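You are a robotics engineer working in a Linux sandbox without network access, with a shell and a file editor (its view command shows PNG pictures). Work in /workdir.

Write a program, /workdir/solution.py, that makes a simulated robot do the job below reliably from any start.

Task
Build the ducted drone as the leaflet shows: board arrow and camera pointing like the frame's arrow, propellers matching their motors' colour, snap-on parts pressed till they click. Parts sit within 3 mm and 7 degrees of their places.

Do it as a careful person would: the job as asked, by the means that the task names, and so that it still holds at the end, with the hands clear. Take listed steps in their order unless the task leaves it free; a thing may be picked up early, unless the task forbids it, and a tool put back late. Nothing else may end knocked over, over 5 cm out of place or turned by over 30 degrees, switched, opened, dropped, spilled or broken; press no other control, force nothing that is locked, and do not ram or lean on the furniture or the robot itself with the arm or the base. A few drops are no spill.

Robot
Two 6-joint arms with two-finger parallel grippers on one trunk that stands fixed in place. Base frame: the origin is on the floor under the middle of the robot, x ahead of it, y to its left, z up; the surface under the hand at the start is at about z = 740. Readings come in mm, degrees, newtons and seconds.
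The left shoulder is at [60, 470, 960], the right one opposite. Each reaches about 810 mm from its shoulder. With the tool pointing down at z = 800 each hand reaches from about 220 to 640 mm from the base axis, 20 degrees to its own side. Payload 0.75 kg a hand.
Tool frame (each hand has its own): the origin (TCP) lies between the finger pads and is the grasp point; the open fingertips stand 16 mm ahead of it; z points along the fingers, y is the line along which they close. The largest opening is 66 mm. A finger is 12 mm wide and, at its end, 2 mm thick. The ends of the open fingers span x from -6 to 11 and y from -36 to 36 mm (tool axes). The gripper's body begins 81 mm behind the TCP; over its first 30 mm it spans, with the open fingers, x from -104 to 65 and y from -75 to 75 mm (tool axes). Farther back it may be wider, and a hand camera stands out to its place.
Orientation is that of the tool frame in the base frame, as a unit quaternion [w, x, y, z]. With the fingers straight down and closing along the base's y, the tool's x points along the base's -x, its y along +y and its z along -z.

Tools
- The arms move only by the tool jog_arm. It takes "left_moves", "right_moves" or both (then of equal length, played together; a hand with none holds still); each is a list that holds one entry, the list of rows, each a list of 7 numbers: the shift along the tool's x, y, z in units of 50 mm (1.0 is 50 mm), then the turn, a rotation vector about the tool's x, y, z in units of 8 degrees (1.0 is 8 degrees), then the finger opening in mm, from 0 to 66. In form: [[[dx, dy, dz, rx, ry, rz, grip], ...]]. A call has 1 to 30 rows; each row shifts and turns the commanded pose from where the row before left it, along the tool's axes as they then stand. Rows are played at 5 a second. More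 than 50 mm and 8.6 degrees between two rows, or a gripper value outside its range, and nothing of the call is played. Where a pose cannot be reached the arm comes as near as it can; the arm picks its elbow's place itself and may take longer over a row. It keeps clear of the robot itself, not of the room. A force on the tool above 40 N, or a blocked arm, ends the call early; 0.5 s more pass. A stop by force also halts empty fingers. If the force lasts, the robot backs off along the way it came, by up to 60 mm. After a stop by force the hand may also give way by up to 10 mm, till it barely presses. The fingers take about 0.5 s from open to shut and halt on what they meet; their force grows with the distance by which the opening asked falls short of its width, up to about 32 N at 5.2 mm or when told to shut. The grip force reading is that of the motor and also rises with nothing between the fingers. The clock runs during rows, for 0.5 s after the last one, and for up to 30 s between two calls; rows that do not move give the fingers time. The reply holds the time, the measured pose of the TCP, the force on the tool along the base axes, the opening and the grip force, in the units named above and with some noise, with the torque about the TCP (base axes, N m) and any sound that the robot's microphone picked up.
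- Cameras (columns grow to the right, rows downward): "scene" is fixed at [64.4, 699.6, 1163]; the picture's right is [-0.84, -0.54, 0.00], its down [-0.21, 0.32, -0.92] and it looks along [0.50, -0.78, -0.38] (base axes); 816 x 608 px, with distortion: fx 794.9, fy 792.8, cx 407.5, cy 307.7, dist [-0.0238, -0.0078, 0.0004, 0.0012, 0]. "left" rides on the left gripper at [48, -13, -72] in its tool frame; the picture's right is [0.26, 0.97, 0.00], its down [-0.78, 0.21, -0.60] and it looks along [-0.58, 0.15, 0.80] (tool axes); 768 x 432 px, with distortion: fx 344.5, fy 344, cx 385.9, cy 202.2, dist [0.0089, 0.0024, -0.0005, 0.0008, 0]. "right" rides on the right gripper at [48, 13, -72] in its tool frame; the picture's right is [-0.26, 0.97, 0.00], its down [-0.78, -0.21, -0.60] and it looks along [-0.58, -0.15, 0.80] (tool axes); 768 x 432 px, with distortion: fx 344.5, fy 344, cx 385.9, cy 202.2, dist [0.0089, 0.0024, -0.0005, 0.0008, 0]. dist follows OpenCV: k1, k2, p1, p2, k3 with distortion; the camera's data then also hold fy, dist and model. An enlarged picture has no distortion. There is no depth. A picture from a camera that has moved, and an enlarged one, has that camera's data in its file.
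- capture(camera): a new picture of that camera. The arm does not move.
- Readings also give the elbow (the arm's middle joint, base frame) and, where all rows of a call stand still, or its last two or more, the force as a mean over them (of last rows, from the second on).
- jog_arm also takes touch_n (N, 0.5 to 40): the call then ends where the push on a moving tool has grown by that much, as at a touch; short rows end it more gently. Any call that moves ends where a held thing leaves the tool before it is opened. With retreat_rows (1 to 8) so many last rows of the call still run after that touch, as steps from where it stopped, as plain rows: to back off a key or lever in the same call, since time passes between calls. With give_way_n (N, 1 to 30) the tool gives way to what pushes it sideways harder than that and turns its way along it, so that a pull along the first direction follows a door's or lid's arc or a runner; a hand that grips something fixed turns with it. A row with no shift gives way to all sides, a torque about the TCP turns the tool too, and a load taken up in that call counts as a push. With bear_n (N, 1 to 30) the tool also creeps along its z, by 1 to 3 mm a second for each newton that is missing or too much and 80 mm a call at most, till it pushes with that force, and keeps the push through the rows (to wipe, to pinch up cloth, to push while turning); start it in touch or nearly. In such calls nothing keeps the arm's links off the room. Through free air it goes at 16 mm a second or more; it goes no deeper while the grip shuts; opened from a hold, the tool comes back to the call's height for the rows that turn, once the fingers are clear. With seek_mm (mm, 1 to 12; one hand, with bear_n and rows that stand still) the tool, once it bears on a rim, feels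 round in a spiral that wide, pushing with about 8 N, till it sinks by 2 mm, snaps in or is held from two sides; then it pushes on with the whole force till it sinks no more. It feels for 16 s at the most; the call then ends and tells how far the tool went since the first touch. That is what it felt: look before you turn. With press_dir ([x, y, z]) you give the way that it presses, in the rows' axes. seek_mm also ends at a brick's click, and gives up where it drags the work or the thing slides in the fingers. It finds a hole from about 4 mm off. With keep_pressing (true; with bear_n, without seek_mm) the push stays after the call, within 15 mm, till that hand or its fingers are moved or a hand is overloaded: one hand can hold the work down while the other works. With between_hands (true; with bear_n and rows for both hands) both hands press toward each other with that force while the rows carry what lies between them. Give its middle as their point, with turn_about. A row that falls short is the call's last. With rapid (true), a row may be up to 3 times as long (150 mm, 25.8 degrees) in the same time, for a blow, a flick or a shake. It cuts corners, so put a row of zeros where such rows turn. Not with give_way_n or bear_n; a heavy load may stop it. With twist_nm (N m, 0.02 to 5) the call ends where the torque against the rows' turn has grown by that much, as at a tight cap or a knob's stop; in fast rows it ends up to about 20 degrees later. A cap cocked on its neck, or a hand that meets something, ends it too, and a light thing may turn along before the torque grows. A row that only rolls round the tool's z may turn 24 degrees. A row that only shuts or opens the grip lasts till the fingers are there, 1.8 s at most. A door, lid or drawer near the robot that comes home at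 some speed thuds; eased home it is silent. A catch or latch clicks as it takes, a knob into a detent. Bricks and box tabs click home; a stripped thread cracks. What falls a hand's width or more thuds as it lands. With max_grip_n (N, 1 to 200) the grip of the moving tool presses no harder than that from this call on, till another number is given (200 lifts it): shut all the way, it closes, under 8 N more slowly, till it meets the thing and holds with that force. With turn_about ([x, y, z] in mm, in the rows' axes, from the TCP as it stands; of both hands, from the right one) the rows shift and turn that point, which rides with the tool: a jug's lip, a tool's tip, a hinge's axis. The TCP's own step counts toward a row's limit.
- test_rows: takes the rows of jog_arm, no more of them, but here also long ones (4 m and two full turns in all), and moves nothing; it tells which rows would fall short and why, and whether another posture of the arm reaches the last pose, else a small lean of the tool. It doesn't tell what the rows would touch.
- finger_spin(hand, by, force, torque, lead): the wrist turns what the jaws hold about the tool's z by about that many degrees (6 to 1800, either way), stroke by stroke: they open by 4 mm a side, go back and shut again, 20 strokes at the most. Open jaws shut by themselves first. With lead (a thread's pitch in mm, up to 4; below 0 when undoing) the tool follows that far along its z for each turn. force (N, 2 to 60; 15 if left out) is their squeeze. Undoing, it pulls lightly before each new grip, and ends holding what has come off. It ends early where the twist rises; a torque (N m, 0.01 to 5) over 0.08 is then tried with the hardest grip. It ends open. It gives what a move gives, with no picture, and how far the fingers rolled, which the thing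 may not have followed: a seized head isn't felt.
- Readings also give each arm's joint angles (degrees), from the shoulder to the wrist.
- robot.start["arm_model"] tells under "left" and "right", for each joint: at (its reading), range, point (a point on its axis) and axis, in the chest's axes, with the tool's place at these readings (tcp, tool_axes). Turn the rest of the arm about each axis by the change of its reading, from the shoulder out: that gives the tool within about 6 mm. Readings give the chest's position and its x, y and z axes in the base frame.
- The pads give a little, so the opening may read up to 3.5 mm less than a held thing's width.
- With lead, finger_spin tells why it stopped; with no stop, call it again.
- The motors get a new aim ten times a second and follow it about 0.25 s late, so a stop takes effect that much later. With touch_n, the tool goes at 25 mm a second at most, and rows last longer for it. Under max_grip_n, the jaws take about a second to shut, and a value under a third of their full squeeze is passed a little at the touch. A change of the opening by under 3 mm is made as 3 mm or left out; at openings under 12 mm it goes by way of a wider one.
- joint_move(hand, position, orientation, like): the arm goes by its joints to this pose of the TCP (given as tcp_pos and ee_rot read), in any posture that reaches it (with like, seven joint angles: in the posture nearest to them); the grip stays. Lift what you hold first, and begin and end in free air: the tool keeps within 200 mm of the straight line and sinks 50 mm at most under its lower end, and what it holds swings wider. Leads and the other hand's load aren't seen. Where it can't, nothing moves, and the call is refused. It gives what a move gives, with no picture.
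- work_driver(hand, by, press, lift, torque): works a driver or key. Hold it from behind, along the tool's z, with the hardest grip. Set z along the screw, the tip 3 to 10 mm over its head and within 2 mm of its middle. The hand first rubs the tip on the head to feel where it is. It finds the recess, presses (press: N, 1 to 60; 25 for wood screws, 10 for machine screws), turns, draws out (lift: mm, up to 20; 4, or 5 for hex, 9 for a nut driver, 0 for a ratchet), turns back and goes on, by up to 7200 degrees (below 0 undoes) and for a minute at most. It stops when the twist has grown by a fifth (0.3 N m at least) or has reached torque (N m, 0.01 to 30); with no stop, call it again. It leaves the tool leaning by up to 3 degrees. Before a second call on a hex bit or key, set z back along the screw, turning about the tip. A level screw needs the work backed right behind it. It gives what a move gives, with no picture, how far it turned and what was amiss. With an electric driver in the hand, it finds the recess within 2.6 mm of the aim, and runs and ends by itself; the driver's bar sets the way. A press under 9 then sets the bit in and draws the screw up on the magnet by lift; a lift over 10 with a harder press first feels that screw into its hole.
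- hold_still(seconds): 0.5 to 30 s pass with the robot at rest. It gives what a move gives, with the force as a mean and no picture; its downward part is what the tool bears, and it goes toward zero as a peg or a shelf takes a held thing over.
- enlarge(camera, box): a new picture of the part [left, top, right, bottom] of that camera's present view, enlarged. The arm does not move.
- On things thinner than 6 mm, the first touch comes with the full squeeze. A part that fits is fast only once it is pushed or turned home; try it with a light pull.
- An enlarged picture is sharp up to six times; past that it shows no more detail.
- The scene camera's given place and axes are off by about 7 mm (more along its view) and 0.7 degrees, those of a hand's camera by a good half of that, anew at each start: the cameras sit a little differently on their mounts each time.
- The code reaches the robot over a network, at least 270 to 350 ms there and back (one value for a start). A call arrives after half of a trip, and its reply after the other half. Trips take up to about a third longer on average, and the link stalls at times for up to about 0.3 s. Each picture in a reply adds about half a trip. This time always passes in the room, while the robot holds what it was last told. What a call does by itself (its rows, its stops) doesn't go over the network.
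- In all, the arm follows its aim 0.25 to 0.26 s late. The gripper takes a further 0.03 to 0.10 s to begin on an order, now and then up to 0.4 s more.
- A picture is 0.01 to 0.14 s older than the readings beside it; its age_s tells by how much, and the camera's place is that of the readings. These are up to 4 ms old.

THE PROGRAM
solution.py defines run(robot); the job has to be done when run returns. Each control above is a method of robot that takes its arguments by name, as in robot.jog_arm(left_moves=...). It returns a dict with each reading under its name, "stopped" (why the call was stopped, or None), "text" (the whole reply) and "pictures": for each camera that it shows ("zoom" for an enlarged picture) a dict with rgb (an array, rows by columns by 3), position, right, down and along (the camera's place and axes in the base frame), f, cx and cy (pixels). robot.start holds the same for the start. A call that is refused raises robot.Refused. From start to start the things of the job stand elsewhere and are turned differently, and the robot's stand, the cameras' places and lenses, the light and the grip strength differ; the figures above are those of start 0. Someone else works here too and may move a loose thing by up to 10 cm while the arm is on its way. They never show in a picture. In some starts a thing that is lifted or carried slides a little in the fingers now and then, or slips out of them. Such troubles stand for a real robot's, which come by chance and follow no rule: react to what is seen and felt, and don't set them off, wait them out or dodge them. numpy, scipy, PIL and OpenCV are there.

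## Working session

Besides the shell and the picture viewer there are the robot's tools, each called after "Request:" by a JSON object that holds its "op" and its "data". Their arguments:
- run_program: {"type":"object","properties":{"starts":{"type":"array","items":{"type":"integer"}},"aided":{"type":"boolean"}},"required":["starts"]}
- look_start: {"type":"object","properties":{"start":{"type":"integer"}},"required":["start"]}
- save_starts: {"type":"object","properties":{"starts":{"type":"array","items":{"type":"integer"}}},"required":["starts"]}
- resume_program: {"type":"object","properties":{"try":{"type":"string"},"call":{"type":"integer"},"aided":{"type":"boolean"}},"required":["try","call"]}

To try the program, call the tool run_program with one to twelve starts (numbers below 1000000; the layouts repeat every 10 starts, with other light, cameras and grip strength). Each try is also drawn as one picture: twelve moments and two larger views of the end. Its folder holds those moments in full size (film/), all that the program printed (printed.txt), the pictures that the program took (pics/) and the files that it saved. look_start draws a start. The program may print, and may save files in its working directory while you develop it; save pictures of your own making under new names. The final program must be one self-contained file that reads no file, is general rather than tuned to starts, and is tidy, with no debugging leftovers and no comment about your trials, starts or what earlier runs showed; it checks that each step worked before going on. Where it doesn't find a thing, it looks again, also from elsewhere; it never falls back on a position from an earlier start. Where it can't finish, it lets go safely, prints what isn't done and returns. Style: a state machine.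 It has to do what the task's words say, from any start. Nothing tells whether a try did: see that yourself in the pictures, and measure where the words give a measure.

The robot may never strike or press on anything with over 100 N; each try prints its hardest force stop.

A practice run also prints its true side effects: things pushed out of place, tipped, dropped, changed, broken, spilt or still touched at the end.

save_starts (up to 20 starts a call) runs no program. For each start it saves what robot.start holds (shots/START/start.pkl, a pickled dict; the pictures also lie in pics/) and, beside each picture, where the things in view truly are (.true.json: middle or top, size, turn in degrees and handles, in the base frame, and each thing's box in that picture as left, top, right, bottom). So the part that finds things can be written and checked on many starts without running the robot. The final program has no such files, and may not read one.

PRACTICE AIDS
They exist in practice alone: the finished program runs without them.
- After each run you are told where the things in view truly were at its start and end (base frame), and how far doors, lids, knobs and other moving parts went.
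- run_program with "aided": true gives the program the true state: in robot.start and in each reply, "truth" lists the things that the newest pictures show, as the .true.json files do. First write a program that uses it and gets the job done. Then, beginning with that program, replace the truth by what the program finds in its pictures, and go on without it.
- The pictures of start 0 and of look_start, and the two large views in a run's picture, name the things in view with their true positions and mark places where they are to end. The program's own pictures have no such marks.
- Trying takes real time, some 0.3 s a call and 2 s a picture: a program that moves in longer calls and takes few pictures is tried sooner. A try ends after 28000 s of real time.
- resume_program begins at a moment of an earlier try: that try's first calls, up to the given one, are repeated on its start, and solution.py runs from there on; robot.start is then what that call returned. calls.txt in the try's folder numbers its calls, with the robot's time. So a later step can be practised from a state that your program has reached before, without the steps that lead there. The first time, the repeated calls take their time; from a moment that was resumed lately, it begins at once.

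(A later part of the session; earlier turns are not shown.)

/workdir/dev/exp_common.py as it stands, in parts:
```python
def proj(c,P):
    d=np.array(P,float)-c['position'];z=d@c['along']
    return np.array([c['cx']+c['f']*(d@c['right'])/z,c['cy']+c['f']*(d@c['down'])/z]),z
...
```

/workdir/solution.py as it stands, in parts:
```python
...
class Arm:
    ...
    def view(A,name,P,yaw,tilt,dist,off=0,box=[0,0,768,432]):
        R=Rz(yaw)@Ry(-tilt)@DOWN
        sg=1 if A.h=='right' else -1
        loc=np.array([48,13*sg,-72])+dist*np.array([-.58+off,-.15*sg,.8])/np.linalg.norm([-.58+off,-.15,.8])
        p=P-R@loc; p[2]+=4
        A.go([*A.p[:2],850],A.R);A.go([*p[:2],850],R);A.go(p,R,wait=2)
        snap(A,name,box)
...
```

View /tmp/a.png

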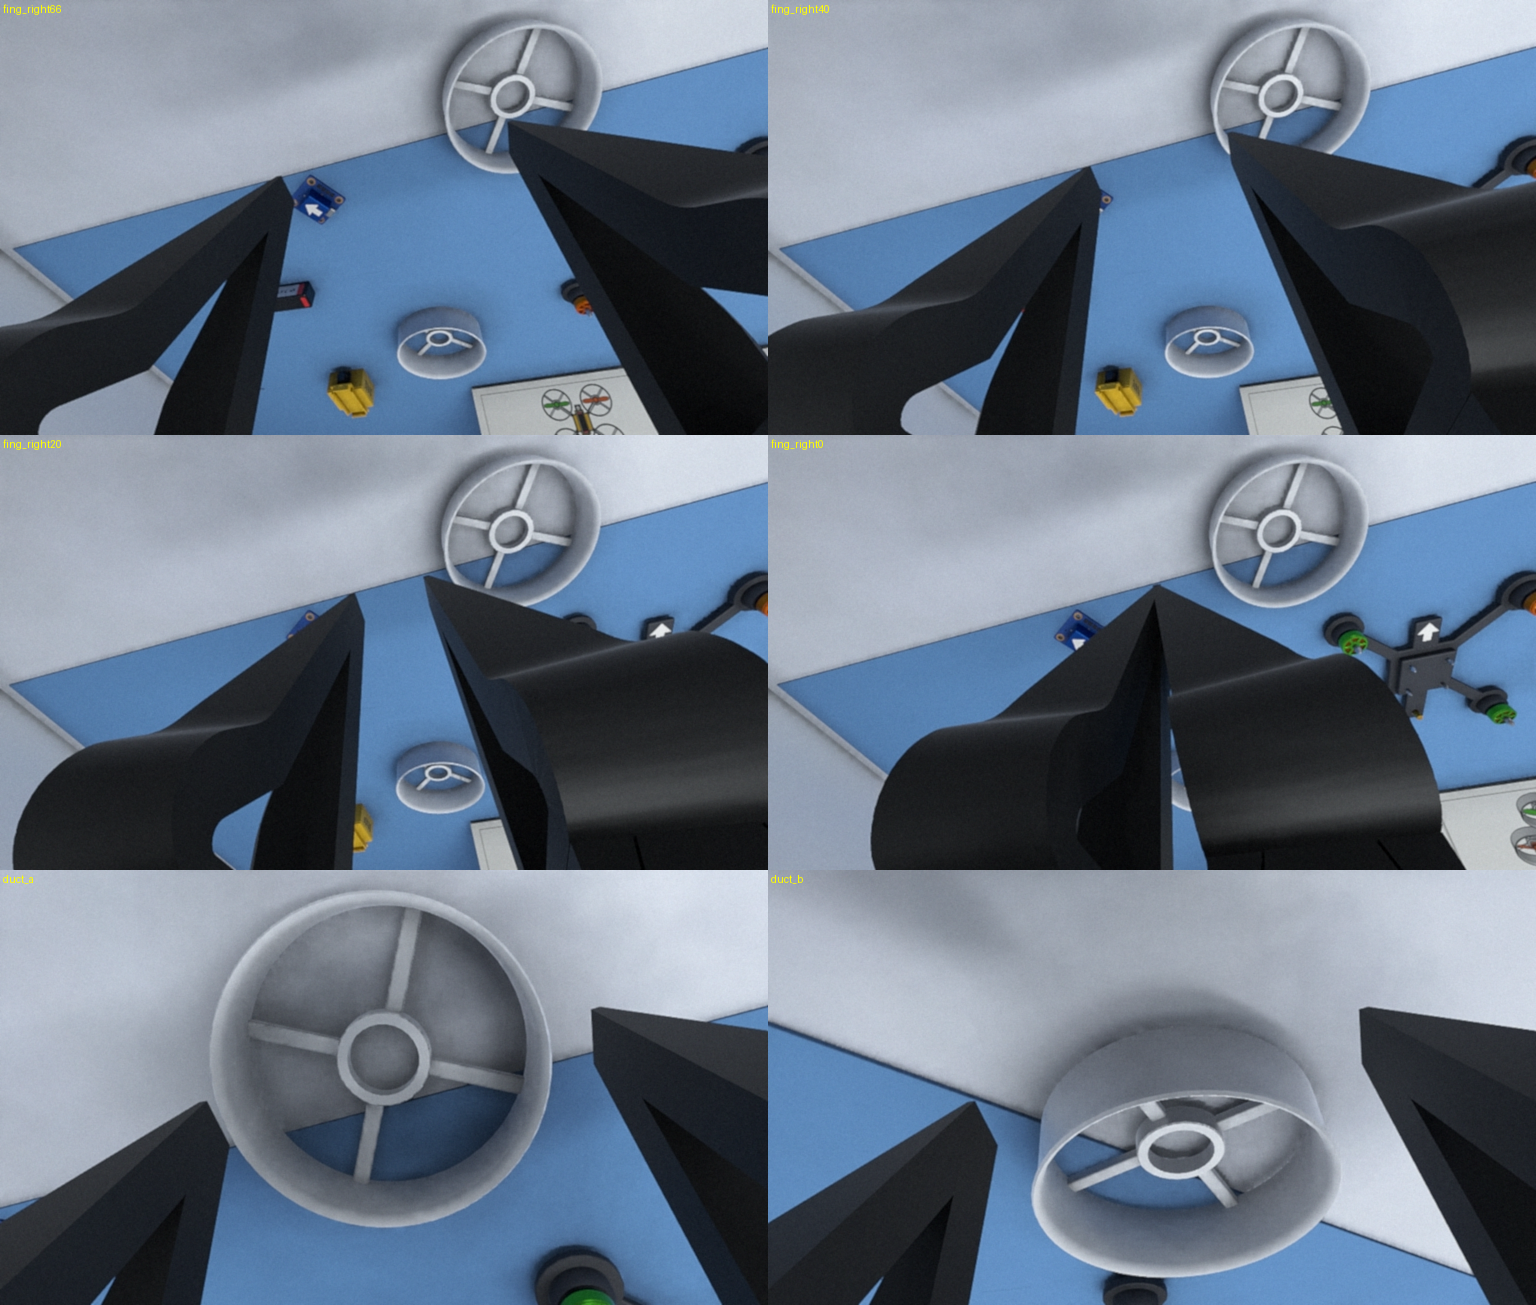

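View /tmp/c.png

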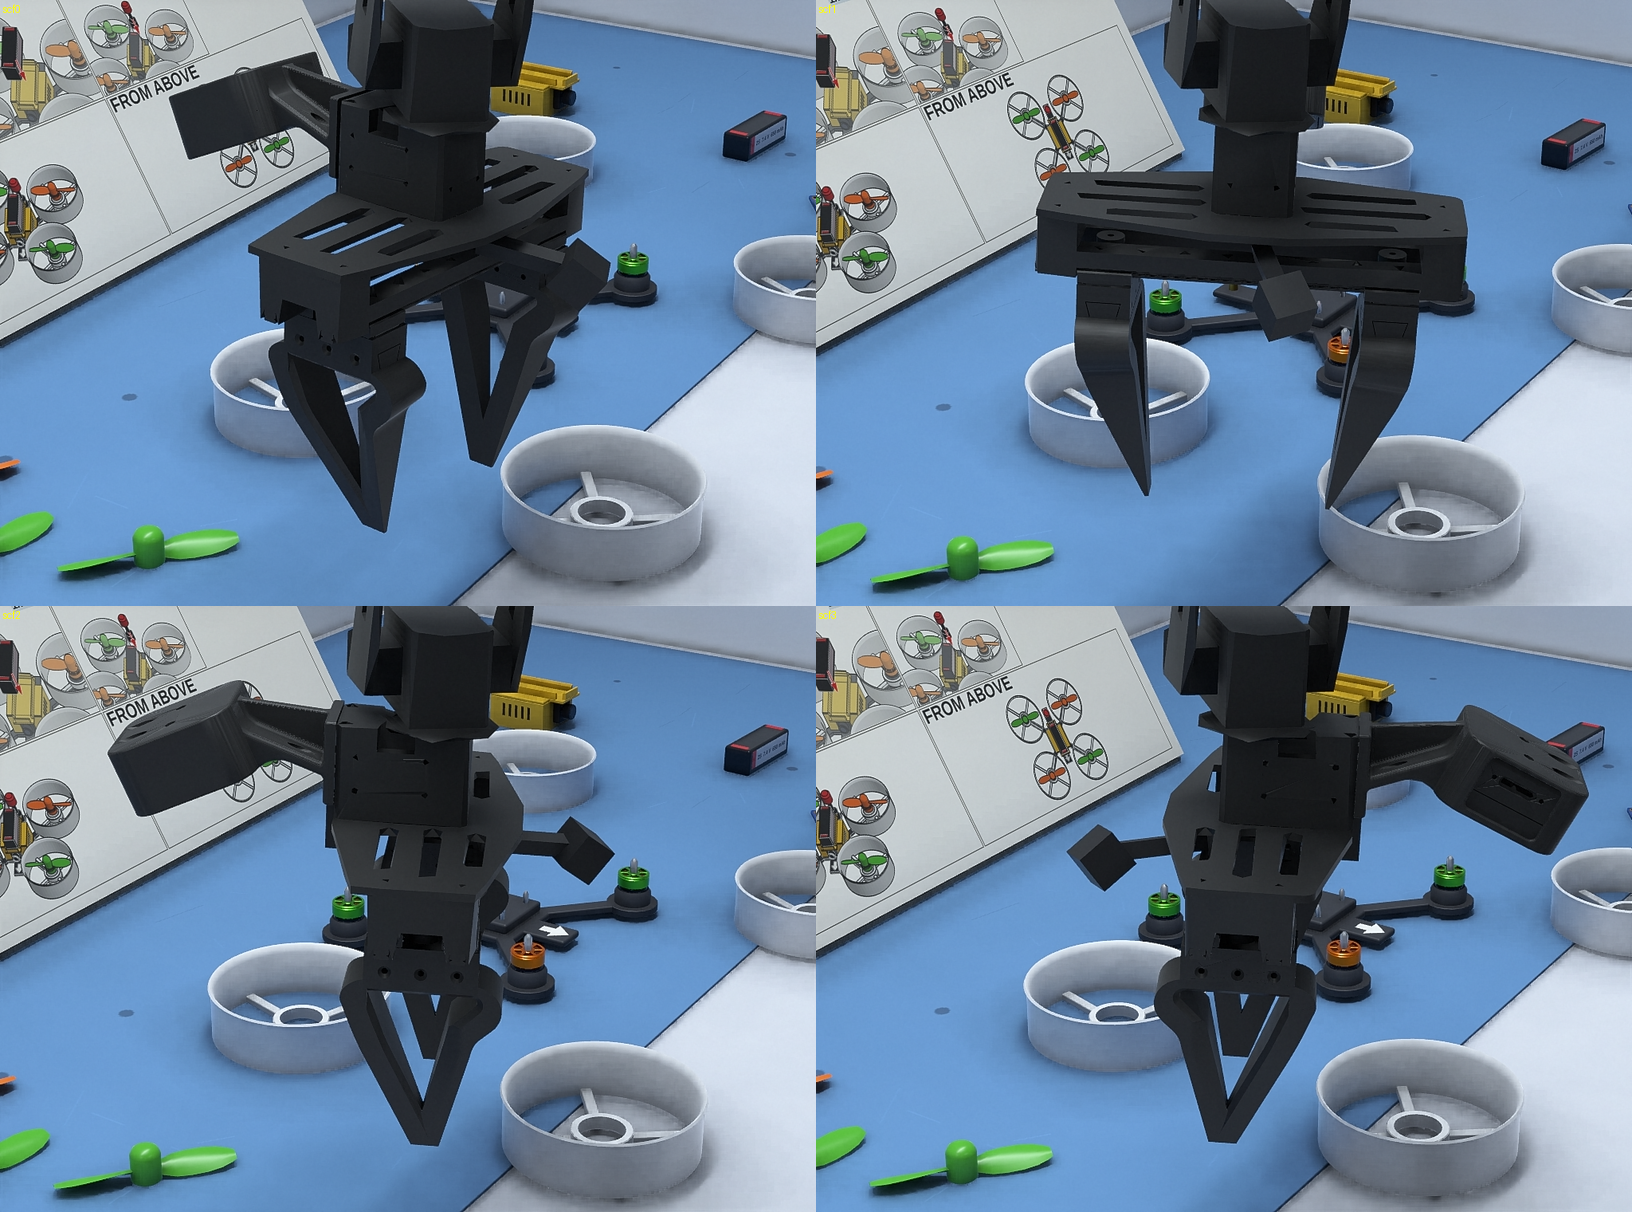

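```bash
mkdir -p /workdir/src; cd /workdir; cat > src/a_geometry.py <<'E'
import cv2
import numpy as np
from scipy.spatial.transform import Rotation

# ---------------------------------------------------------------- geometry
# Poses are 4x4 matrices, lengths are mm, and angles are radians unless a name says otherwise.

TABLE = 740.0
UP = np.array([0.0, 0.0, 1.0])
DEG = np.pi / 180


def turn(vector):
    return Rotation.from_rotvec(vector).as_matrix()


def turn_vector(matrix):
    return Rotation.from_matrix(matrix).as_rotvec()


def pose(position=(0, 0, 0), rotation=None):
    T = np.eye(4)
    T[:3, 3] = position
    if rotation is not None:
        T[:3, :3] = rotation
    return T


def level(x, y, z, yaw=0.0):
    return pose((x, y, z), turn(UP * yaw))


def inverse(T):
    return pose(-T[:3, :3].T @ T[:3, 3], T[:3, :3].T)


def carry(T, points):
    return np.asarray(points, float) @ T[:3, :3].T + T[:3, 3]


def shifted(T, shift):
    return pose(T[:3, 3] + shift, T[:3, :3])


def nudged(T, step):
    """T moved by step[:3] and turned about its own origin by step[3:], both in the outer axes."""
    return pose(T[:3, 3] + step[:3], turn(step[3:]) @ T[:3, :3])


def gap(goal, T):
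    """The step that nudges T onto goal."""
    return np.r_[goal[:3, 3] - T[:3, 3], turn_vector(goal[:3, :3] @ T[:3, :3].T)]


def blend(A, B, share):
    return nudged(A, gap(B, A) * share)


def yaw_of(T):
    return np.arctan2(T[1, 0] - T[0, 1], T[0, 0] + T[1, 1])


def lean_of(T):
    return np.arccos(np.clip(T[2, 2], -1, 1))


def wrap(angle, period=2 * np.pi):
    return (angle + period / 2) % period - period / 2


def norm(vector):
    return np.linalg.norm(vector, axis=-1)


def unit(vector):
    return vector / np.maximum(norm(vector), 1e-12)[..., None]


def skew(v):
    return np.array([[0, -v[2], v[1]], [v[2], 0, -v[0]], [-v[1], v[0], 0]])


def aligning(a, b):
    """The smallest rotation that takes the unit vector a to b."""
    axis = np.cross(a, b)
    return turn(unit(axis) * np.arctan2(norm(axis), a @ b))


E
cat > src/b_shape.py <<'E'
# ---------------------------------------------------------------- shapes

PAINTS = ["ground", "black", "white", "orange", "green", "yellow", "red", "blue", "gold", "steel", "label"]


class Shape:
    """A painted polygon model, kept as triangles (what hides what) and edges (what is fitted)."""

    def __init__(self):
        self.points, self.faces = [], []

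    def loft(self, rings, paint, caps=(True, True)):
        """Skin over anticlockwise rings that follow each other upward."""
        first, n = len(self.points), len(rings[0])
        self.points.extend(np.concatenate(rings))
        index = first + np.arange(len(rings) * n).reshape(-1, n)
        for low, high in zip(index, index[1:]):
            for i in range(n):
                self.faces.append(([low[i - 1], low[i], high[i], high[i - 1]], paint))
        if caps[0]:
            self.faces.append((list(index[0, ::-1]), paint))
        if caps[1]:
            self.faces.append((list(index[-1]), paint))

    def lathe(self, profile, paint, at=(0, 0), sides=20, caps=(True, True)):
        a = np.arange(sides) * 2 * np.pi / sides
        grow = 1 + (np.pi / sides) ** 2 / 3
        self.loft([np.c_[at[0] + grow * r * np.cos(a), at[1] + grow * r * np.sin(a), np.full(sides, z)]
                   for r, z in profile], paint, caps)

    def slab(self, sections, paint, T=np.eye(4)):
        """Skin over rectangles given as (x0, x1, y0, y1, z)."""
        self.loft([carry(T, [(x0, y0, z), (x1, y0, z), (x1, y1, z), (x0, y1, z)])
                   for x0, x1, y0, y1, z in sections], paint)

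    def box(self, x, y, z, paint, T=np.eye(4), bevel=0.0):
        sections = [(*x, *y, z[0]), (*x, *y, z[1] - bevel)]
        if bevel:
            sections.append((x[0] + bevel, x[1] - bevel, y[0] + bevel, y[1] - bevel, z[1]))
        self.slab(sections, paint, T)

    def patch(self, corners, paint, T=np.eye(4)):
        self.loft([carry(T, corners)], paint, (False, True))

    def arrow(self, tail, neck, tip, shaft, head, z):
        self.patch([(tail, -shaft, z), (neck, -shaft, z), (neck, shaft, z), (tail, shaft, z)], "white")
        self.patch([(neck, -head, z), (tip, 0, z), (neck, head, z)], "white")

    def done(self):
        self.points = np.array(self.points)
        triangles, normals, paints, sides = [], [], [], {}
        for face, paint in self.faces:
            corners = self.points[face]
            normal = unit(np.cross(corners, np.roll(corners, -1, 0)).sum(0))
            for i in range(1, len(face) - 1):
                triangles.append((face[0], face[i], face[i + 1]))
                normals.append(normal)
                paints.append(PAINTS.index(paint))
            for a, b in zip(face, face[1:] + face[:1]):
                sides.setdefault((min(a, b), max(a, b)), []).append(normal)
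        self.triangles, self.normals, self.paints = np.array(triangles), np.array(normals), np.array(paints)
        self.edges = np.array(list(sides))
        self.edge_normals = np.array([(n[0], n[-1]) for n in sides.values()])
        border = np.array([len(n) == 1 for n in sides.values()])
        self.sharp = border | ((self.edge_normals[:, 0] * self.edge_normals[:, 1]).sum(1) < np.cos(40 * DEG))
        return self


E
cat > src/c_models.py <<'E'
# Every part has its origin under its middle, x along the drone's arrow and z up.
MOTORS = [((54, 58), "green"), ((54, -58), "orange"), ((-54, 58), "orange"), ((-54, -58), "green")]
FLIP = level(0, 0, 0, np.pi)


def frame_shape():
    s = Shape()
    mx, my = 54.00, 58.00
    deck, plate, pin = 4.00, 9.00, 12.75
    for (x, y), colour in MOTORS:
        at = (np.sign(x) * mx, np.sign(y) * my)
        flange, boss, base, bell, shaft = 14.00, 10.00, 7.50, 8.00, 2.00
        z_flange, z_boss, z_bell, z_top = 4.50, 14.00, 16.50, 23.00
        s.lathe([(flange, 0), (flange, z_flange)], "black", at)
        s.lathe([(boss, z_flange), (boss, 12.50), (8.80, z_boss)], "black", at, caps=(False, True))
        s.lathe([(base, z_boss), (base, z_bell)], "black", at, caps=(False, False))
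        s.lathe([(bell, z_bell), (bell, z_top - 0.5), (bell - 0.5, z_top)], colour, at, 24)
        s.lathe([(shaft, z_top), (shaft, 29.50), (0.70, 32.00)], "steel", at, 12)
        half = 4.00
        s.box((20, np.hypot(mx, my) - 10), (-half, half), (0, deck), "black",
              level(0, 0, 0, np.arctan2(at[1], at[0])), 0.4)
        r = 1.40
        s.lathe([(r, plate), (r, 14.00), (0.60, 16.00)], "steel", (np.sign(x) * pin, np.sign(y) * pin), 12)
    low, high, nose, tail, r = 22.00, 19.00, 8.00, 7.00, 2.50
    s.box((-low, low), (-low, low), (0, deck), "black", bevel=0.4)
    s.box((-high, high), (-high, high), (deck, plate), "black", bevel=0.6)
    s.box((20, 44.00), (-nose, nose), (0, deck), "black", bevel=0.4)
    s.box((-54.00, -20), (-tail, tail), (0, deck), "black", bevel=0.4)
    s.arrow(28.00, 34.50, 42.00, 2.50, 6.00, deck + 0.05)
    s.lathe([(r, deck), (r, 12.00), (0.50, 14.00)], "gold", (-46.00, 0), 12)
    return s.done()


def board_shape():
    s = Shape()
    half, corner, thick, hole, block, top = 17.00, 1.00, 1.60, 12.75, 8.00, 13.00
    outline = [carry(level(0, 0, 0, k * np.pi / 2), [(half, half - corner, 0), (half - corner, half, 0)])
               for k in range(4)]
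    s.loft([np.concatenate(outline) + z * UP for z in (0, thick)], "blue")
    for x in (-hole, hole):
        for y in (-hole, hole):
            s.lathe([(3.10, thick + 0.05), (1.90, thick + 0.05)], "gold", (x, y), 16, (False, False))
    length = 8.00
    s.box((-length, length), (-block, block), (thick, top), "blue", bevel=0.3)
    s.arrow(-6.00, 0.00, 6.00, 1.80, 4.50, top + 0.05)
    s.box((-16.00, -12.00), (-4, 4), (thick, 4.00), "steel", bevel=0.5)
    return s.done()


def canopy_shape():
    s = Shape()
    half, length, roof, floor, top = 21.50, 21.50, 22.00, 24.00, 29.00
    s.box((-length, length), (-half, half), (0, roof), "yellow", bevel=0.4)
    end, width = 31.50, 12.00
    s.box((-end, end), (-width, width), (roof, floor), "yellow")
    rail, inner, outer, lip = 24.00, 10.00, 12.00, 11.00
    stop, stop_inner, stop_outer, stop_lip = 9.00, 29.50, 31.50, 30.50
    for T in (np.eye(4), FLIP):
        s.slab([(-rail, rail, inner, outer, floor), (-rail, rail, lip, outer, top)], "yellow", T)
        s.slab([(stop_inner, stop_outer, -stop, stop, floor), (stop_lip, stop_outer, -stop, stop, top)], "yellow", T)
    body, lens, axis = 7.00, 5.00, 11.00
    s.box((length, 27.50), (-body, body), (axis - body, axis + body), "black")
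    a = np.arange(16) * np.pi / 8
    s.loft([np.c_[np.full(16, x), lens * np.cos(a), axis + lens * np.sin(a)] for x in (27, 33.50)], "black")
    return s.done()


def duct_shape():
    s = Shape()
    outer, inner, lip, top = 41.50, 40.00, 42.50, 26.00
    s.lathe([(inner, 0), (outer, 0), (outer, 23.00), (lip, top - 0.5), (lip - 0.5, top), (inner, 22.00), (inner, 0)],
            "white", sides=48, caps=(False, False))
    hub, bore, high = 13.00, 10.20, 6.00
    s.lathe([(bore, 0), (hub, 0), (hub, high), (bore, high), (bore, 0)], "white", sides=24, caps=(False, False))
    half, low, up, angle = 2.00, 1.00, 4.00, 45.00
    for sx in (-1, 1):
        for sy in (-1, 1):
            heading = np.arctan2(sy * np.sin(angle * DEG), sx * np.cos(angle * DEG))
            s.box((12, 40.5), (-half, half), (low, up), "white", level(0, 0, 0, heading))
    return s.done()


def propeller_shape(colour):
    s = Shape()
    hub = 6.00
    s.lathe([(hub, 0), (hub, 11.00), (5.50, 13), (4.20, 14.7), (2.30, 15.7), (0.5, 16.00)], colour, sides=24)
    hand = 1 if colour == "green" else -1
    # distance from the axis, then the upper and the lower edge of the blade as (sideways, height)
    sections = [(5.5, 2.50, 7.00, -2.50, 3.00),
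                (12.0, 4.20, 7.50, -4.20, 2.50),
                (18.0, 5.50, 7.50, -5.50, 2.50),
                (24.0, 6.10, 7.30, -6.10, 2.70),
                (30.0, 5.80, 7.00, -5.80, 3.00),
                (34.0, 4.70, 6.50, -4.70, 3.50),
                (38.00, 2.70, 5.70, -2.70, 4.30)]
    for T in (np.eye(4), FLIP):
        rings = []
        for r, xa, za, xb, zb in sections:
            ring = [(hand * xa, r, za), (0, r, (za + zb) / 2 + 0.5), (hand * xb, r, zb), (0, r, (za + zb) / 2 - 0.3)]
            rings.append(carry(T, ring[::-hand]))
        s.loft(rings, colour)
    return s.done()


def battery_shape():
    s = Shape()
    length, half, top = 29.00, 9.50, 18.00
    s.box((-length, length), (-half, half), (0, top), "black", bevel=0.5)
    near, far, wide = 23.00, 27.00, 7.00
    start, band, end, low, high = -26.00, -20.00, 26.00, 3.00, 15.00
    for T in (np.eye(4), FLIP):
        z, y = top + 0.05, -half - 0.05
        s.patch([(near, -wide, z), (far, -wide, z), (far, wide, z), (near, wide, z)], "red", T)
        for a, b, paint in ((start, band, "red"), (band, end, "label")):
            s.patch([(a, y, low), (b, y, low), (b, y, high), (a, y, high)], paint, T)
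    return s.done()


def antenna_shape():
    s = Shape()
    foot, stem, cap = 7.00, 3.00, 8.00
    s.lathe([(foot, 0), (foot, 11.00), (stem, 14.00), (stem, 30.00)], "black", sides=24)
    s.lathe([(4.00, 29.50), (cap, 32.00), (cap, 42.00), (5.00, 45.00)], "red", sides=24)
    return s.done()


def finger_shape(side):
    """One finger in the tool's axes, with its pad at y = 0."""
    s = Shape()
    # z, then the two edges along x, the pad side and the back
    sections = [(-62, -24, 26, 3, 24),
                (-52, -27, 33.00, 3, 23.00),
                (-43, -26, 31.00, 2.5, 22.00),
                (-34, -22.00, 22.00, 2.00, 18.00),
                (16, -6.00, 6.00, 0, 1.50)]
    s.slab([(x0, x1, *sorted((side * pad, side * back)), z) for z, x0, x1, pad, back in sections], "black")
    return s.done()


E
cat > src/d_vision.py <<'E'
# ---------------------------------------------------------------- fitting shapes to pictures

# For each paint: log red/green and log blue/green after white balance, the spreads of both,
# its log brightness on a wall and how much brighter it is when it faces up.
TINTS = np.array([
    [-0.40, 0.30, 0.30, 0.25, 0.0, 0.0],
    [-0.05, 0.08, 0.15, 0.15, -1.3, 0.4],
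    [-0.03, 0.03, 0.10, 0.10, 0.0, 0.3],
    [0.65, -0.80, 0.25, 0.40, -0.6, 0.4],
    [-0.55, -0.90, 0.25, 0.40, -0.6, 0.4],
    [0.15, -1.10, 0.15, 0.40, -0.6, 0.4],
    [1.00, 0.00, 0.35, 0.25, -0.7, 0.4],
    [-0.50, 0.65, 0.40, 0.30, -1.1, 0.4],
    [0.15, -0.70, 0.25, 0.40, -0.5, 0.3],
    [-0.05, 0.08, 0.12, 0.12, -0.2, 0.3],
    [-0.15, 0.15, 0.15, 0.15, -0.3, 0.0],
])
GROUND = 0
SIDE = 2.5  # how far beside an edge its two colours are read, in pixels


def tint(rgb):
    """Log red/green, log blue/green and log brightness."""
    log = np.log(np.maximum(rgb, 0) + 10.0)
    return np.stack([log[..., 0] - log[..., 1], log[..., 2] - log[..., 1], np.log(rgb.mean(-1) + 10.0)], -1)


class View:
    """An undistorted picture with the pose that the robot reports for its camera."""

    def __init__(self, picture, gains=(1, 1, 1)):
        self.rgb = cv2.GaussianBlur(picture["rgb"].astype(np.float32), (0, 0), 0.6) * np.float32(gains)
        self.height, self.width = self.rgb.shape[:2]
        self.f, self.centre = picture["f"], np.array([picture["cx"], picture["cy"]])
        u, _, v = np.linalg.svd(np.c_[picture["right"], picture["down"], picture["along"]])
        self.read = pose(picture["position"], u @ v)

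    def project(self, points):
        return points[..., :2] / np.maximum(points[..., 2:], 1.0) * self.f + self.centre

    def ray(self, pixels):
        flat = (np.asarray(pixels, float) - self.centre) / self.f
        return np.concatenate([flat, np.ones_like(flat[..., :1])], -1)

    def contains(self, pixels, margin=0):
        return ((pixels > margin) & (pixels < np.array([self.width, self.height]) - 1 - margin)).all(-1)

    def sample(self, pixels):
        pixels = pixels.astype(np.float32)
        return cv2.remap(self.rgb, pixels[..., 0], pixels[..., 1], cv2.INTER_LINEAR, borderMode=cv2.BORDER_REPLICATE)


def cast(view, bodies, pixels):
    """What the rays through these pixels meet first: its depth, body number, paint and normal."""
    corners, normals, paints, owners = [], [], [], []
    for number, (shape, T) in enumerate(bodies):
        tri, normal = carry(T, shape.points)[shape.triangles], shape.normals @ T[:3, :3].T
        keep = ((tri[:, 0] * normal).sum(1) < 0) & (tri[..., 2].min(1) > 1)
        corners.append(tri[keep])
        normals.append(normal[keep])
        paints.append(shape.paints[keep])
        owners.append(np.full(keep.sum(), number))
    corners, normals, paints, owners = map(np.concatenate, (corners, normals, paints, owners))
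    flat = view.project(corners)
    low, high = flat.min(1), flat.max(1)
    order = np.argsort(pixels[:, 0])
    first, last = np.searchsorted(pixels[order, 0], low[:, 0]), np.searchsorted(pixels[order, 0], high[:, 0])
    count = last - first
    t = np.repeat(np.arange(len(flat)), count)
    p = order[np.arange(count.sum()) - np.repeat(np.cumsum(count) - count - first, count)]
    keep = (pixels[p, 1] >= low[t, 1]) & (pixels[p, 1] <= high[t, 1])
    t, p = t[keep], p[keep]
    a = flat[t] - pixels[p, None]
    b = np.roll(a, -1, 1)
    area = np.roll(a[..., 0] * b[..., 1] - a[..., 1] * b[..., 0], -1, 1)
    keep = ((area <= 0).all(1) | (area >= 0).all(1)) & (np.abs(area.sum(1)) > 1e-9)
    t, p, area = t[keep], p[keep], area[keep]
    z = area.sum(1) / (area / corners[t, :, 2]).sum(1)
    depth, owner = np.full(len(pixels), 1e6), np.full(len(pixels), -1)
    paint, normal = np.full(len(pixels), GROUND), np.zeros((len(pixels), 3))
    far_first = np.argsort(-z)
    t, p = t[far_first], p[far_first]
    depth[p], owner[p], paint[p], normal[p] = z[far_first], owners[t], paints[t], normals[t]
    return depth, owner, paint, normal


class Outline:
    """Points on the visible edges of some bodies, with the paint expected on either side of each."""

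    def __init__(self, view, bodies, others, up, spacing):
        found = [self.candidates(view, shape, T, spacing) for shape, T in bodies]
        points, across, self.edge, self.share = (np.concatenate(part) for part in zip(*found))
        self.body = np.concatenate([np.full(len(f[0]), i) for i, f in enumerate(found)])
        pixels = view.project(points)
        probes = np.concatenate([pixels, pixels - SIDE * across, pixels + SIDE * across])
        depth, owner, paint, normal = (np.reshape(a, (3, len(points)) + a.shape[1:])
                                       for a in cast(view, bodies + others, probes))
        hidden = (depth[0] < points[:, 2] - 0.8) | ((owner[1:] >= len(bodies)) & (depth[1:] < points[:, 2])).any(0)
        rise = np.where(owner[1:] < 0, 1.0, np.maximum(normal[1:] @ up, 0))
        shade = TINTS[paint[1:], 4] + TINTS[paint[1:], 5] * rise
        distinct = (paint[1] != paint[2]) | (np.abs(rise[0] - rise[1]) > 0.55)
        keep = ~hidden & distinct
        self.points, self.across, self.pixels = points[keep], across[keep], pixels[keep]
        self.paint, self.rise, self.step = paint[1:, keep], rise[:, keep], (shade[1] - shade[0])[keep]
        self.edge, self.share, self.body = self.edge[keep], self.share[keep], self.body[keep]

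    @staticmethod
    def candidates(view, shape, T, spacing):
        ends = carry(T, shape.points)[shape.edges]
        front = np.einsum("ekj,ej->ek", shape.edge_normals @ T[:3, :3].T, ends.mean(1)) < 0
        grounded = shape.points[shape.edges][..., 2].max(1) < 0.1
        wanted = (front[:, 0] != front[:, 1]) | (shape.sharp & front.any(1))
        index = np.flatnonzero(wanted & ~grounded & (ends[..., 2].min(1) > 5))
        flat = view.project(ends[index])
        along = flat[:, 1] - flat[:, 0]
        length = np.minimum(norm(along), 1500) + 1e-6
        total = np.cumsum(length)
        marks = np.arange(spacing / 2, length.sum(), spacing)
        which = np.minimum(np.searchsorted(total, marks), len(total) - 1)
        share = 1 - (total[which] - marks) / length[which]
        edge = index[which]
        points = ends[edge, 0] + share[:, None] * (ends[edge, 1] - ends[edge, 0])
        across = unit(along[which])[:, ::-1] * [1, -1]
        keep = view.contains(view.project(points), 4)
        return points[keep], across[keep], edge[keep], share[keep]

    def search(self, view, reach):
        """Across each point: the offsets of the picture's edges, and how well each suits the paints."""
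        side = int(2 * SIDE)
        offsets = np.arange(-2 * reach - side, 2 * reach + side + 1) / 2
        rgb = view.sample(self.pixels[:, None] + offsets[:, None] * self.across[:, None])
        slope = norm(rgb[:, 2:] - rgb[:, :-2])
        before, here, after = (slope[:, side - 1 + k:slope.shape[1] - side + 1 + k] for k in (-1, 0, 1))
        peak = (here > before) & (here >= after)
        place = offsets[side:-side] + 0.25 * np.where(peak, (before - after) / np.minimum(before + after - 2 * here, -1e-6), 0)
        colour = tint(rgb)
        left, right = colour[:, :-2 * side], colour[:, 2 * side:]
        doubt = np.where((self.paint == GROUND).any(0), 0.6, np.where(self.paint[0] == self.paint[1], 0.2, 0.45))
        misfit = ((right[..., 2] - left[..., 2] - self.step[:, None]) / doubt[:, None]) ** 2
        for seen, paint in zip((left, right), self.paint):
            misfit += (((seen[..., :2] - TINTS[paint, None, :2]) / TINTS[paint, None, 2:4]) ** 2).sum(-1)
        contrast = here / (rgb[:, side:-side].mean(-1) + 30)
        merit = peak * contrast ** 2 / (contrast ** 2 + 0.08 ** 2) / (1 + (misfit / 9) ** 2)
        best = np.argsort(-merit, 1)[:, :4]
        return np.take_along_axis(place, best, 1), np.take_along_axis(merit, best, 1)

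    def jacobian(self, view, points):
        """How far each point moves across its edge for a step of the point itself."""
        z = points[:, 2:]
        return view.f / z * np.c_[self.across, -(self.across * points[:, :2] / z).sum(1)]


def matches(places, merits, moved, width):
    """Soft choice among each point's edges: the weight of the point and its remaining offset."""
    offset = places - moved[:, None]
    weight = merits / (1 + (offset / width) ** 2) ** 2
    weight /= weight.sum(1, keepdims=True) + 0.1
    return weight.sum(1), (weight * offset).sum(1) / (weight.sum(1) + 1e-9)


class Fit:
    """The pose of a rigid group of shapes in a camera's frame that best explains a picture.

    members are (shape, pose in the group), others are (shape, pose in the camera's frame) and only hide.
    The guess counts as a measurement with the given covariance.
    """

    def __init__(self, view, members, guess, covariance, others, up, reaches=(20, 8, 4), start=None):
        self.pose = guess if start is None else start
        self.covariance, self.quality, self.count = covariance, 0.0, 0
        belief = np.linalg.inv(covariance)
        for reach in reaches:
            outline = Outline(view, [(shape, self.pose @ T) for shape, T in members], others, up,
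                              3.0 if reach < 6 else 4.5)
            self.count = len(outline.points)
            if self.count < 12:
                self.quality = 0.0
                return
            places, merits = outline.search(view, reach)
            local = carry(inverse(self.pose), outline.points)
            for width in np.geomspace(reach / 1.5, max(reach / 6, 0.8), 8):
                points = carry(self.pose, local)
                moved = ((view.project(points) - outline.pixels) * outline.across).sum(1)
                weight, offset = matches(places, merits, moved, width)
                J = outline.jacobian(view, points)
                J = np.c_[J, np.cross(points - self.pose[:3, 3], J)]
                weight = weight / (1.5 * width) ** 2
                information = J.T @ (J * weight[:, None]) + belief
                pull = J.T @ (weight * offset) + belief @ gap(guess, self.pose)
                self.pose = nudged(self.pose, np.linalg.solve(information, pull))
            self.covariance = np.linalg.inv(information)
            self.hits = (merits * (np.abs(places - moved[:, None]) < 1.5)).max(1)
            self.outline, self.quality = outline, float(self.hits.mean())


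E
cat > dev/lib.py <<'E'
import glob,pickle,sys,os,json
def load(upto='z'):
    return ''.join(open(f).read() for f in sorted(glob.glob('/workdir/src/*.py')) if os.path.basename(f)[0]<=upto)
exec(compile(load(os.environ.get('UPTO','z')),'src','exec'))
np.set_printoptions(precision=2,suppress=True,linewidth=200)
from PIL import Image
def draw(view,fits=(),outlines=(),label='',scale=1):
    im=np.clip(view.rgb,0,255).astype(np.uint8)
    if scale!=1: im=cv2.resize(im,None,fx=scale,fy=scale,interpolation=cv2.INTER_CUBIC)
    def dots(px,hits):
        for p,h in zip(px,hits):
            q=(p+.5)*scale-.5
            cv2.circle(im,(int(round(q[0]*8)),int(round(q[1]*8))),6,(0,255,0) if h>.35 else (255,0,255),-1,cv2.LINE_AA,3)
    for f in fits:
        if hasattr(f,'outline'): dots(f.outline.pixels,f.hits)
    for o in outlines: dots(o.pixels,np.ones(len(o.pixels)))
    cv2.putText(im,label,(4,16),0,.55,(255,255,0),1,cv2.LINE_AA)
    return im
def montage(ims,path,cols=2,w=None):
    if w: ims=[cv2.resize(i,(w,int(i.shape[0]*w/i.shape[1])),interpolation=cv2.INTER_AREA) for i in ims]
    h=max(i.shape[0] for i in ims);w=max(i.shape[1] for i in ims);rows=(len(ims)+cols-1)//cols
    W=np.zeros((h*rows,w*cols,3),np.uint8)
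    for i,im in enumerate(ims): W[i//cols*h:i//cols*h+im.shape[0],i%cols*w:i%cols*w+im.shape[1]]=im
    Image.fromarray(W).save(path)
def crop(im,px,m=25,scale=1):
    lo=np.maximum(px.min(0)*scale-m,0).astype(int);hi=(px.max(0)*scale+m).astype(int)
    return im[lo[1]:hi[1],lo[0]:hi[0]]
E
cat > dev/init0.py <<'E'
# first fits on the exploration pictures of start 0, by a shift search around the reported camera pose
import sys;sys.path.insert(0,'dev')
from lib import *
P={}
for r in ('005','006'):
    for k,v in pickle.load(open(f'runs/{r}_start0/pics.pkl','rb')).items(): P[r+k]=v
def W(x,y,yaw): return level(x,y,740,(yaw-90)*DEG)
OBJ=dict(frame=('frame',W(528,-92,-90)),board=('board',W(426,-342,-57)),canopy=('canopy',W(683-1,-406,-90)),battery=('battery',W(515,-414,-4)),
 d0=('duct',W(377,72,-97)),d1=('duct',W(385,-189,-73)),d2=('duct',W(618,-285,-90)),d3=('duct',W(545,60,-61)),
 p0=('orange',W(428,254,-90)),p1=('green',W(579,239,-93)),p2=('orange',W(636,209,-112)),p3=('green',W(521,200,-127)),ant=('antenna',W(708,199,-86)))
SH=dict(frame=frame_shape(),board=board_shape(),canopy=canopy_shape(),battery=battery_shape(),duct=duct_shape(),orange=propeller_shape('orange'),green=propeller_shape('green'),antenna=antenna_shape())
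JOBS=[('005board_a_z','board'),('005board_b_z','board'),('005sc_board0','board'),('005batt_a_z','battery'),('005batt_b_z','battery'),('005sc_battery0','battery'),
('005can_a_z','canopy'),('005can_b_z','canopy'),('006sc_canopy0','canopy'),('006duct_a','d1'),('006duct_b','d1'),('006sc_duct1','d0'),('006sc_duct3','d3'),('006sc_duct2','d1'),('006sc_duct3','d2'),
('005prop_a_z','p0'),('005prop_b_z','p0'),('005prop_c_z','p3'),('005sc_push-on0','p0'),('005sc_push-on3','p3'),('005sc_antenna0','ant'),('005ant_a_z','ant'),
('006sc_frame','frame'),('005sc_frame0','frame'),('006frame_a','frame'),('006frame_b','frame'),('006frame_c','frame'),('006frame_d','frame'),('006frame_e','frame'),('006frame_f','frame')]
def fingers(h,w=66):
    sg=1 if h=='right' else -1
    R=np.array([[-.26*sg,.97,0],[-.78,-.21*sg,-.6],[-.58,-.15*sg,.8]]).T;u,_,v=np.linalg.svd(R)
    C=inverse(pose((48,13*sg,-72),u@v))
    return [(finger_shape(s),C@pose((0,s*w/2,0))) for s in (-1,1)]
def shiftsearch(v,sh,T,up,rng,others):
    best=None
    o=Outline(v,[(sh,T)],[],up,6)
    if len(o.points)<10: return T
    col=tint(v.rgb);S=np.mgrid[-rng:rng+1:3,-rng:rng+1:3].reshape(2,-1).T
    sc=np.zeros(len(S));gx=cv2.GaussianBlur(col,(0,0),1.5)
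    for p,a,p0,p1,st in zip(o.pixels,o.across,*o.paint,o.step):
        def g(q): q=np.clip(np.round(q).astype(int),0,[v.width-1,v.height-1]);return gx[q[:,1],q[:,0]]
        l,r=g(p+S-4*a),g(p+S+4*a)
        m=(((l[:,:2]-TINTS[p0,:2])/TINTS[p0,2:4])**2).sum(1)+(((r[:,:2]-TINTS[p1,:2])/TINTS[p1,2:4])**2).sum(1)+((r[:,2]-l[:,2]-st)/.5)**2
        d=norm(r-l);sc+=d/(d+.15)/(1+(m/9)**2)
    s=S[sc.argmax()];c=v.project(T[:3,3])
    return pose((0,0,0),aligning(unit(v.ray(c)),unit(v.ray(c+s))))@T
if __name__=='__main__':
  out=[];ims=[]
  for k,o in JOBS:
    v=View(P[k],(1.1,1,.9));kind,Tw=OBJ[o];T=inverse(v.read)@Tw;up=v.read[2,:3]
    sc='sc_' in k
    if sc: T=pose((0,0,0),np.eye(3))@T
    oth=[] if sc else fingers('left' if o[0] in 'pa' else 'right')
    T=shiftsearch(v,SH[kind],T,up,150 if not sc else 90,oth)
    f=Fit(v,[(SH[kind],np.eye(4))],T,np.diag(np.r_[[8]*3,[(1 if sc else 4)*DEG]*3]**2),oth,up,(30,16,8,4))
    e=gap(v.read,Tw@inverse(f.pose))
    print(k,o,round(f.quality,2),f.count,e[:3],e[3:]/DEG)
    out.append(dict(pic=P[k],name=k,kind=kind,pose=f.pose,others=oth,scene=sc,q=f.quality))
    ims.append(draw(v,[f],label=k))
  pickle.dump(out,open('dev/cal0.pkl','wb'))
  montage(ims,'/tmp/a.png',5,400)
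E
time python3 dev/init0.py
```

```text
005board_a_z board 0.6 780 [ 2.86  1.31 -2.46] [ 0.13 -1.15  2.28]
005board_b_z board 0.56 749 [ 1.93 -1.23  0.29] [-0.8   0.22  2.18]
005sc_board0 board 0.54 410 [ 0.07  0.92 -3.8 ] [-0.14  0.01 -0.54]
005batt_a_z battery 0.57 714 [19.56  1.14  8.51] [-0.82  5.67  2.15]
005batt_b_z battery 0.57 806 [-18.57  -2.17   5.78] [ 1.49 -5.32  1.41]
005sc_battery0 battery 0.65 376 [ 34.69 -34.16  24.77] [ 0.07  4.3  -0.09]
005can_a_z canopy 0.4 1022 [3.41 3.81 2.07] [-1.98 -0.42  1.92]
005can_b_z canopy 0.35 933 [-0.28 -1.09 -6.52] [-2.83 -0.94  3.02]
006sc_canopy0 canopy 0.54 693 [-21.36  -1.35 -16.25] [-0.68 -0.38  0.5 ]
006duct_a d1 0.59 1245 [-0.98  1.01  1.41] [ 0.42 -1.71  2.94]
006duct_b d1 0.5 790 [ 1.78 -0.31  3.43] [ 0.18 -0.51  3.24]
006sc_duct1 d0 0.48 1044 [-18.21  28.65  10.82] [-0.28 -0.18 -0.3 ]
006sc_duct3 d3 0.0 0 [-0.  0.  0.] [ 0.  0. -0.]
006sc_duct2 d1 0.56 768 [-22.31  34.36   9.4 ] [-0.31 -0.06 -0.01]
006sc_duct3 d2 0.65 501 [-34.97  29.96  11.03] [-0.21  0.07  0.44]
005prop_a_z p0 0.49 314 [-50.33 -11.89   1.8 ] [  3.51 -18.02   3.32]
005prop_b_z p0 0.23 288 [-28.05   9.07   6.75] [  0.76 -11.5    6.07]
005prop_c_z p3 0.2 283 [ 10.42  -0.95 -12.34] [1.84 1.16 3.23]
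005sc_push-on0 p0 0.2 329 [ 3.76 13.08 -6.3 ] [-0.73  0.43 -1.19]
005sc_push-on3 p3 0.18 369 [-23.74  10.13   3.42] [-1.74  1.23  1.97]
005sc_antenna0 ant 0.65 309 [-3.5   1.65 -6.14] [-0.19 -0.35 -0.12]
005ant_a_z ant 0.71 314 [ 2.31 21.94  0.23] [-2.98  0.9  -1.2 ]
006sc_frame frame 0.21 2503 [  3.16   9.24 -25.85] [-1.5  -0.41 -0.79]
005sc_frame0 frame 0.39 2327 [-9.72  9.2   3.92] [-0.11 -0.11 -0.22]
006frame_a frame 0.43 1742 [3.06 1.09 2.47] [ 0.43 -0.81  2.44]
006frame_b frame 0.42 1658 [0.87 2.2  5.  ] [ 0.2  -1.16  2.43]
006frame_c frame 0.42 900 [-4.55  3.85  6.  ] [-0.55 -1.46  1.11]
006frame_d frame 0.41 2087 [3.32 2.92 3.26] [-0.03 -1.    2.48]
006frame_e frame 0.48 1830 [1.66 1.86 0.68] [-0.75 -1.12  2.37]
006frame_f frame 0.53 831 [0.75 9.01 8.35] [-1.6  -1.18  2.25]
real	0m17.024s
user	0m16.637s
sys	0m0.381s
```

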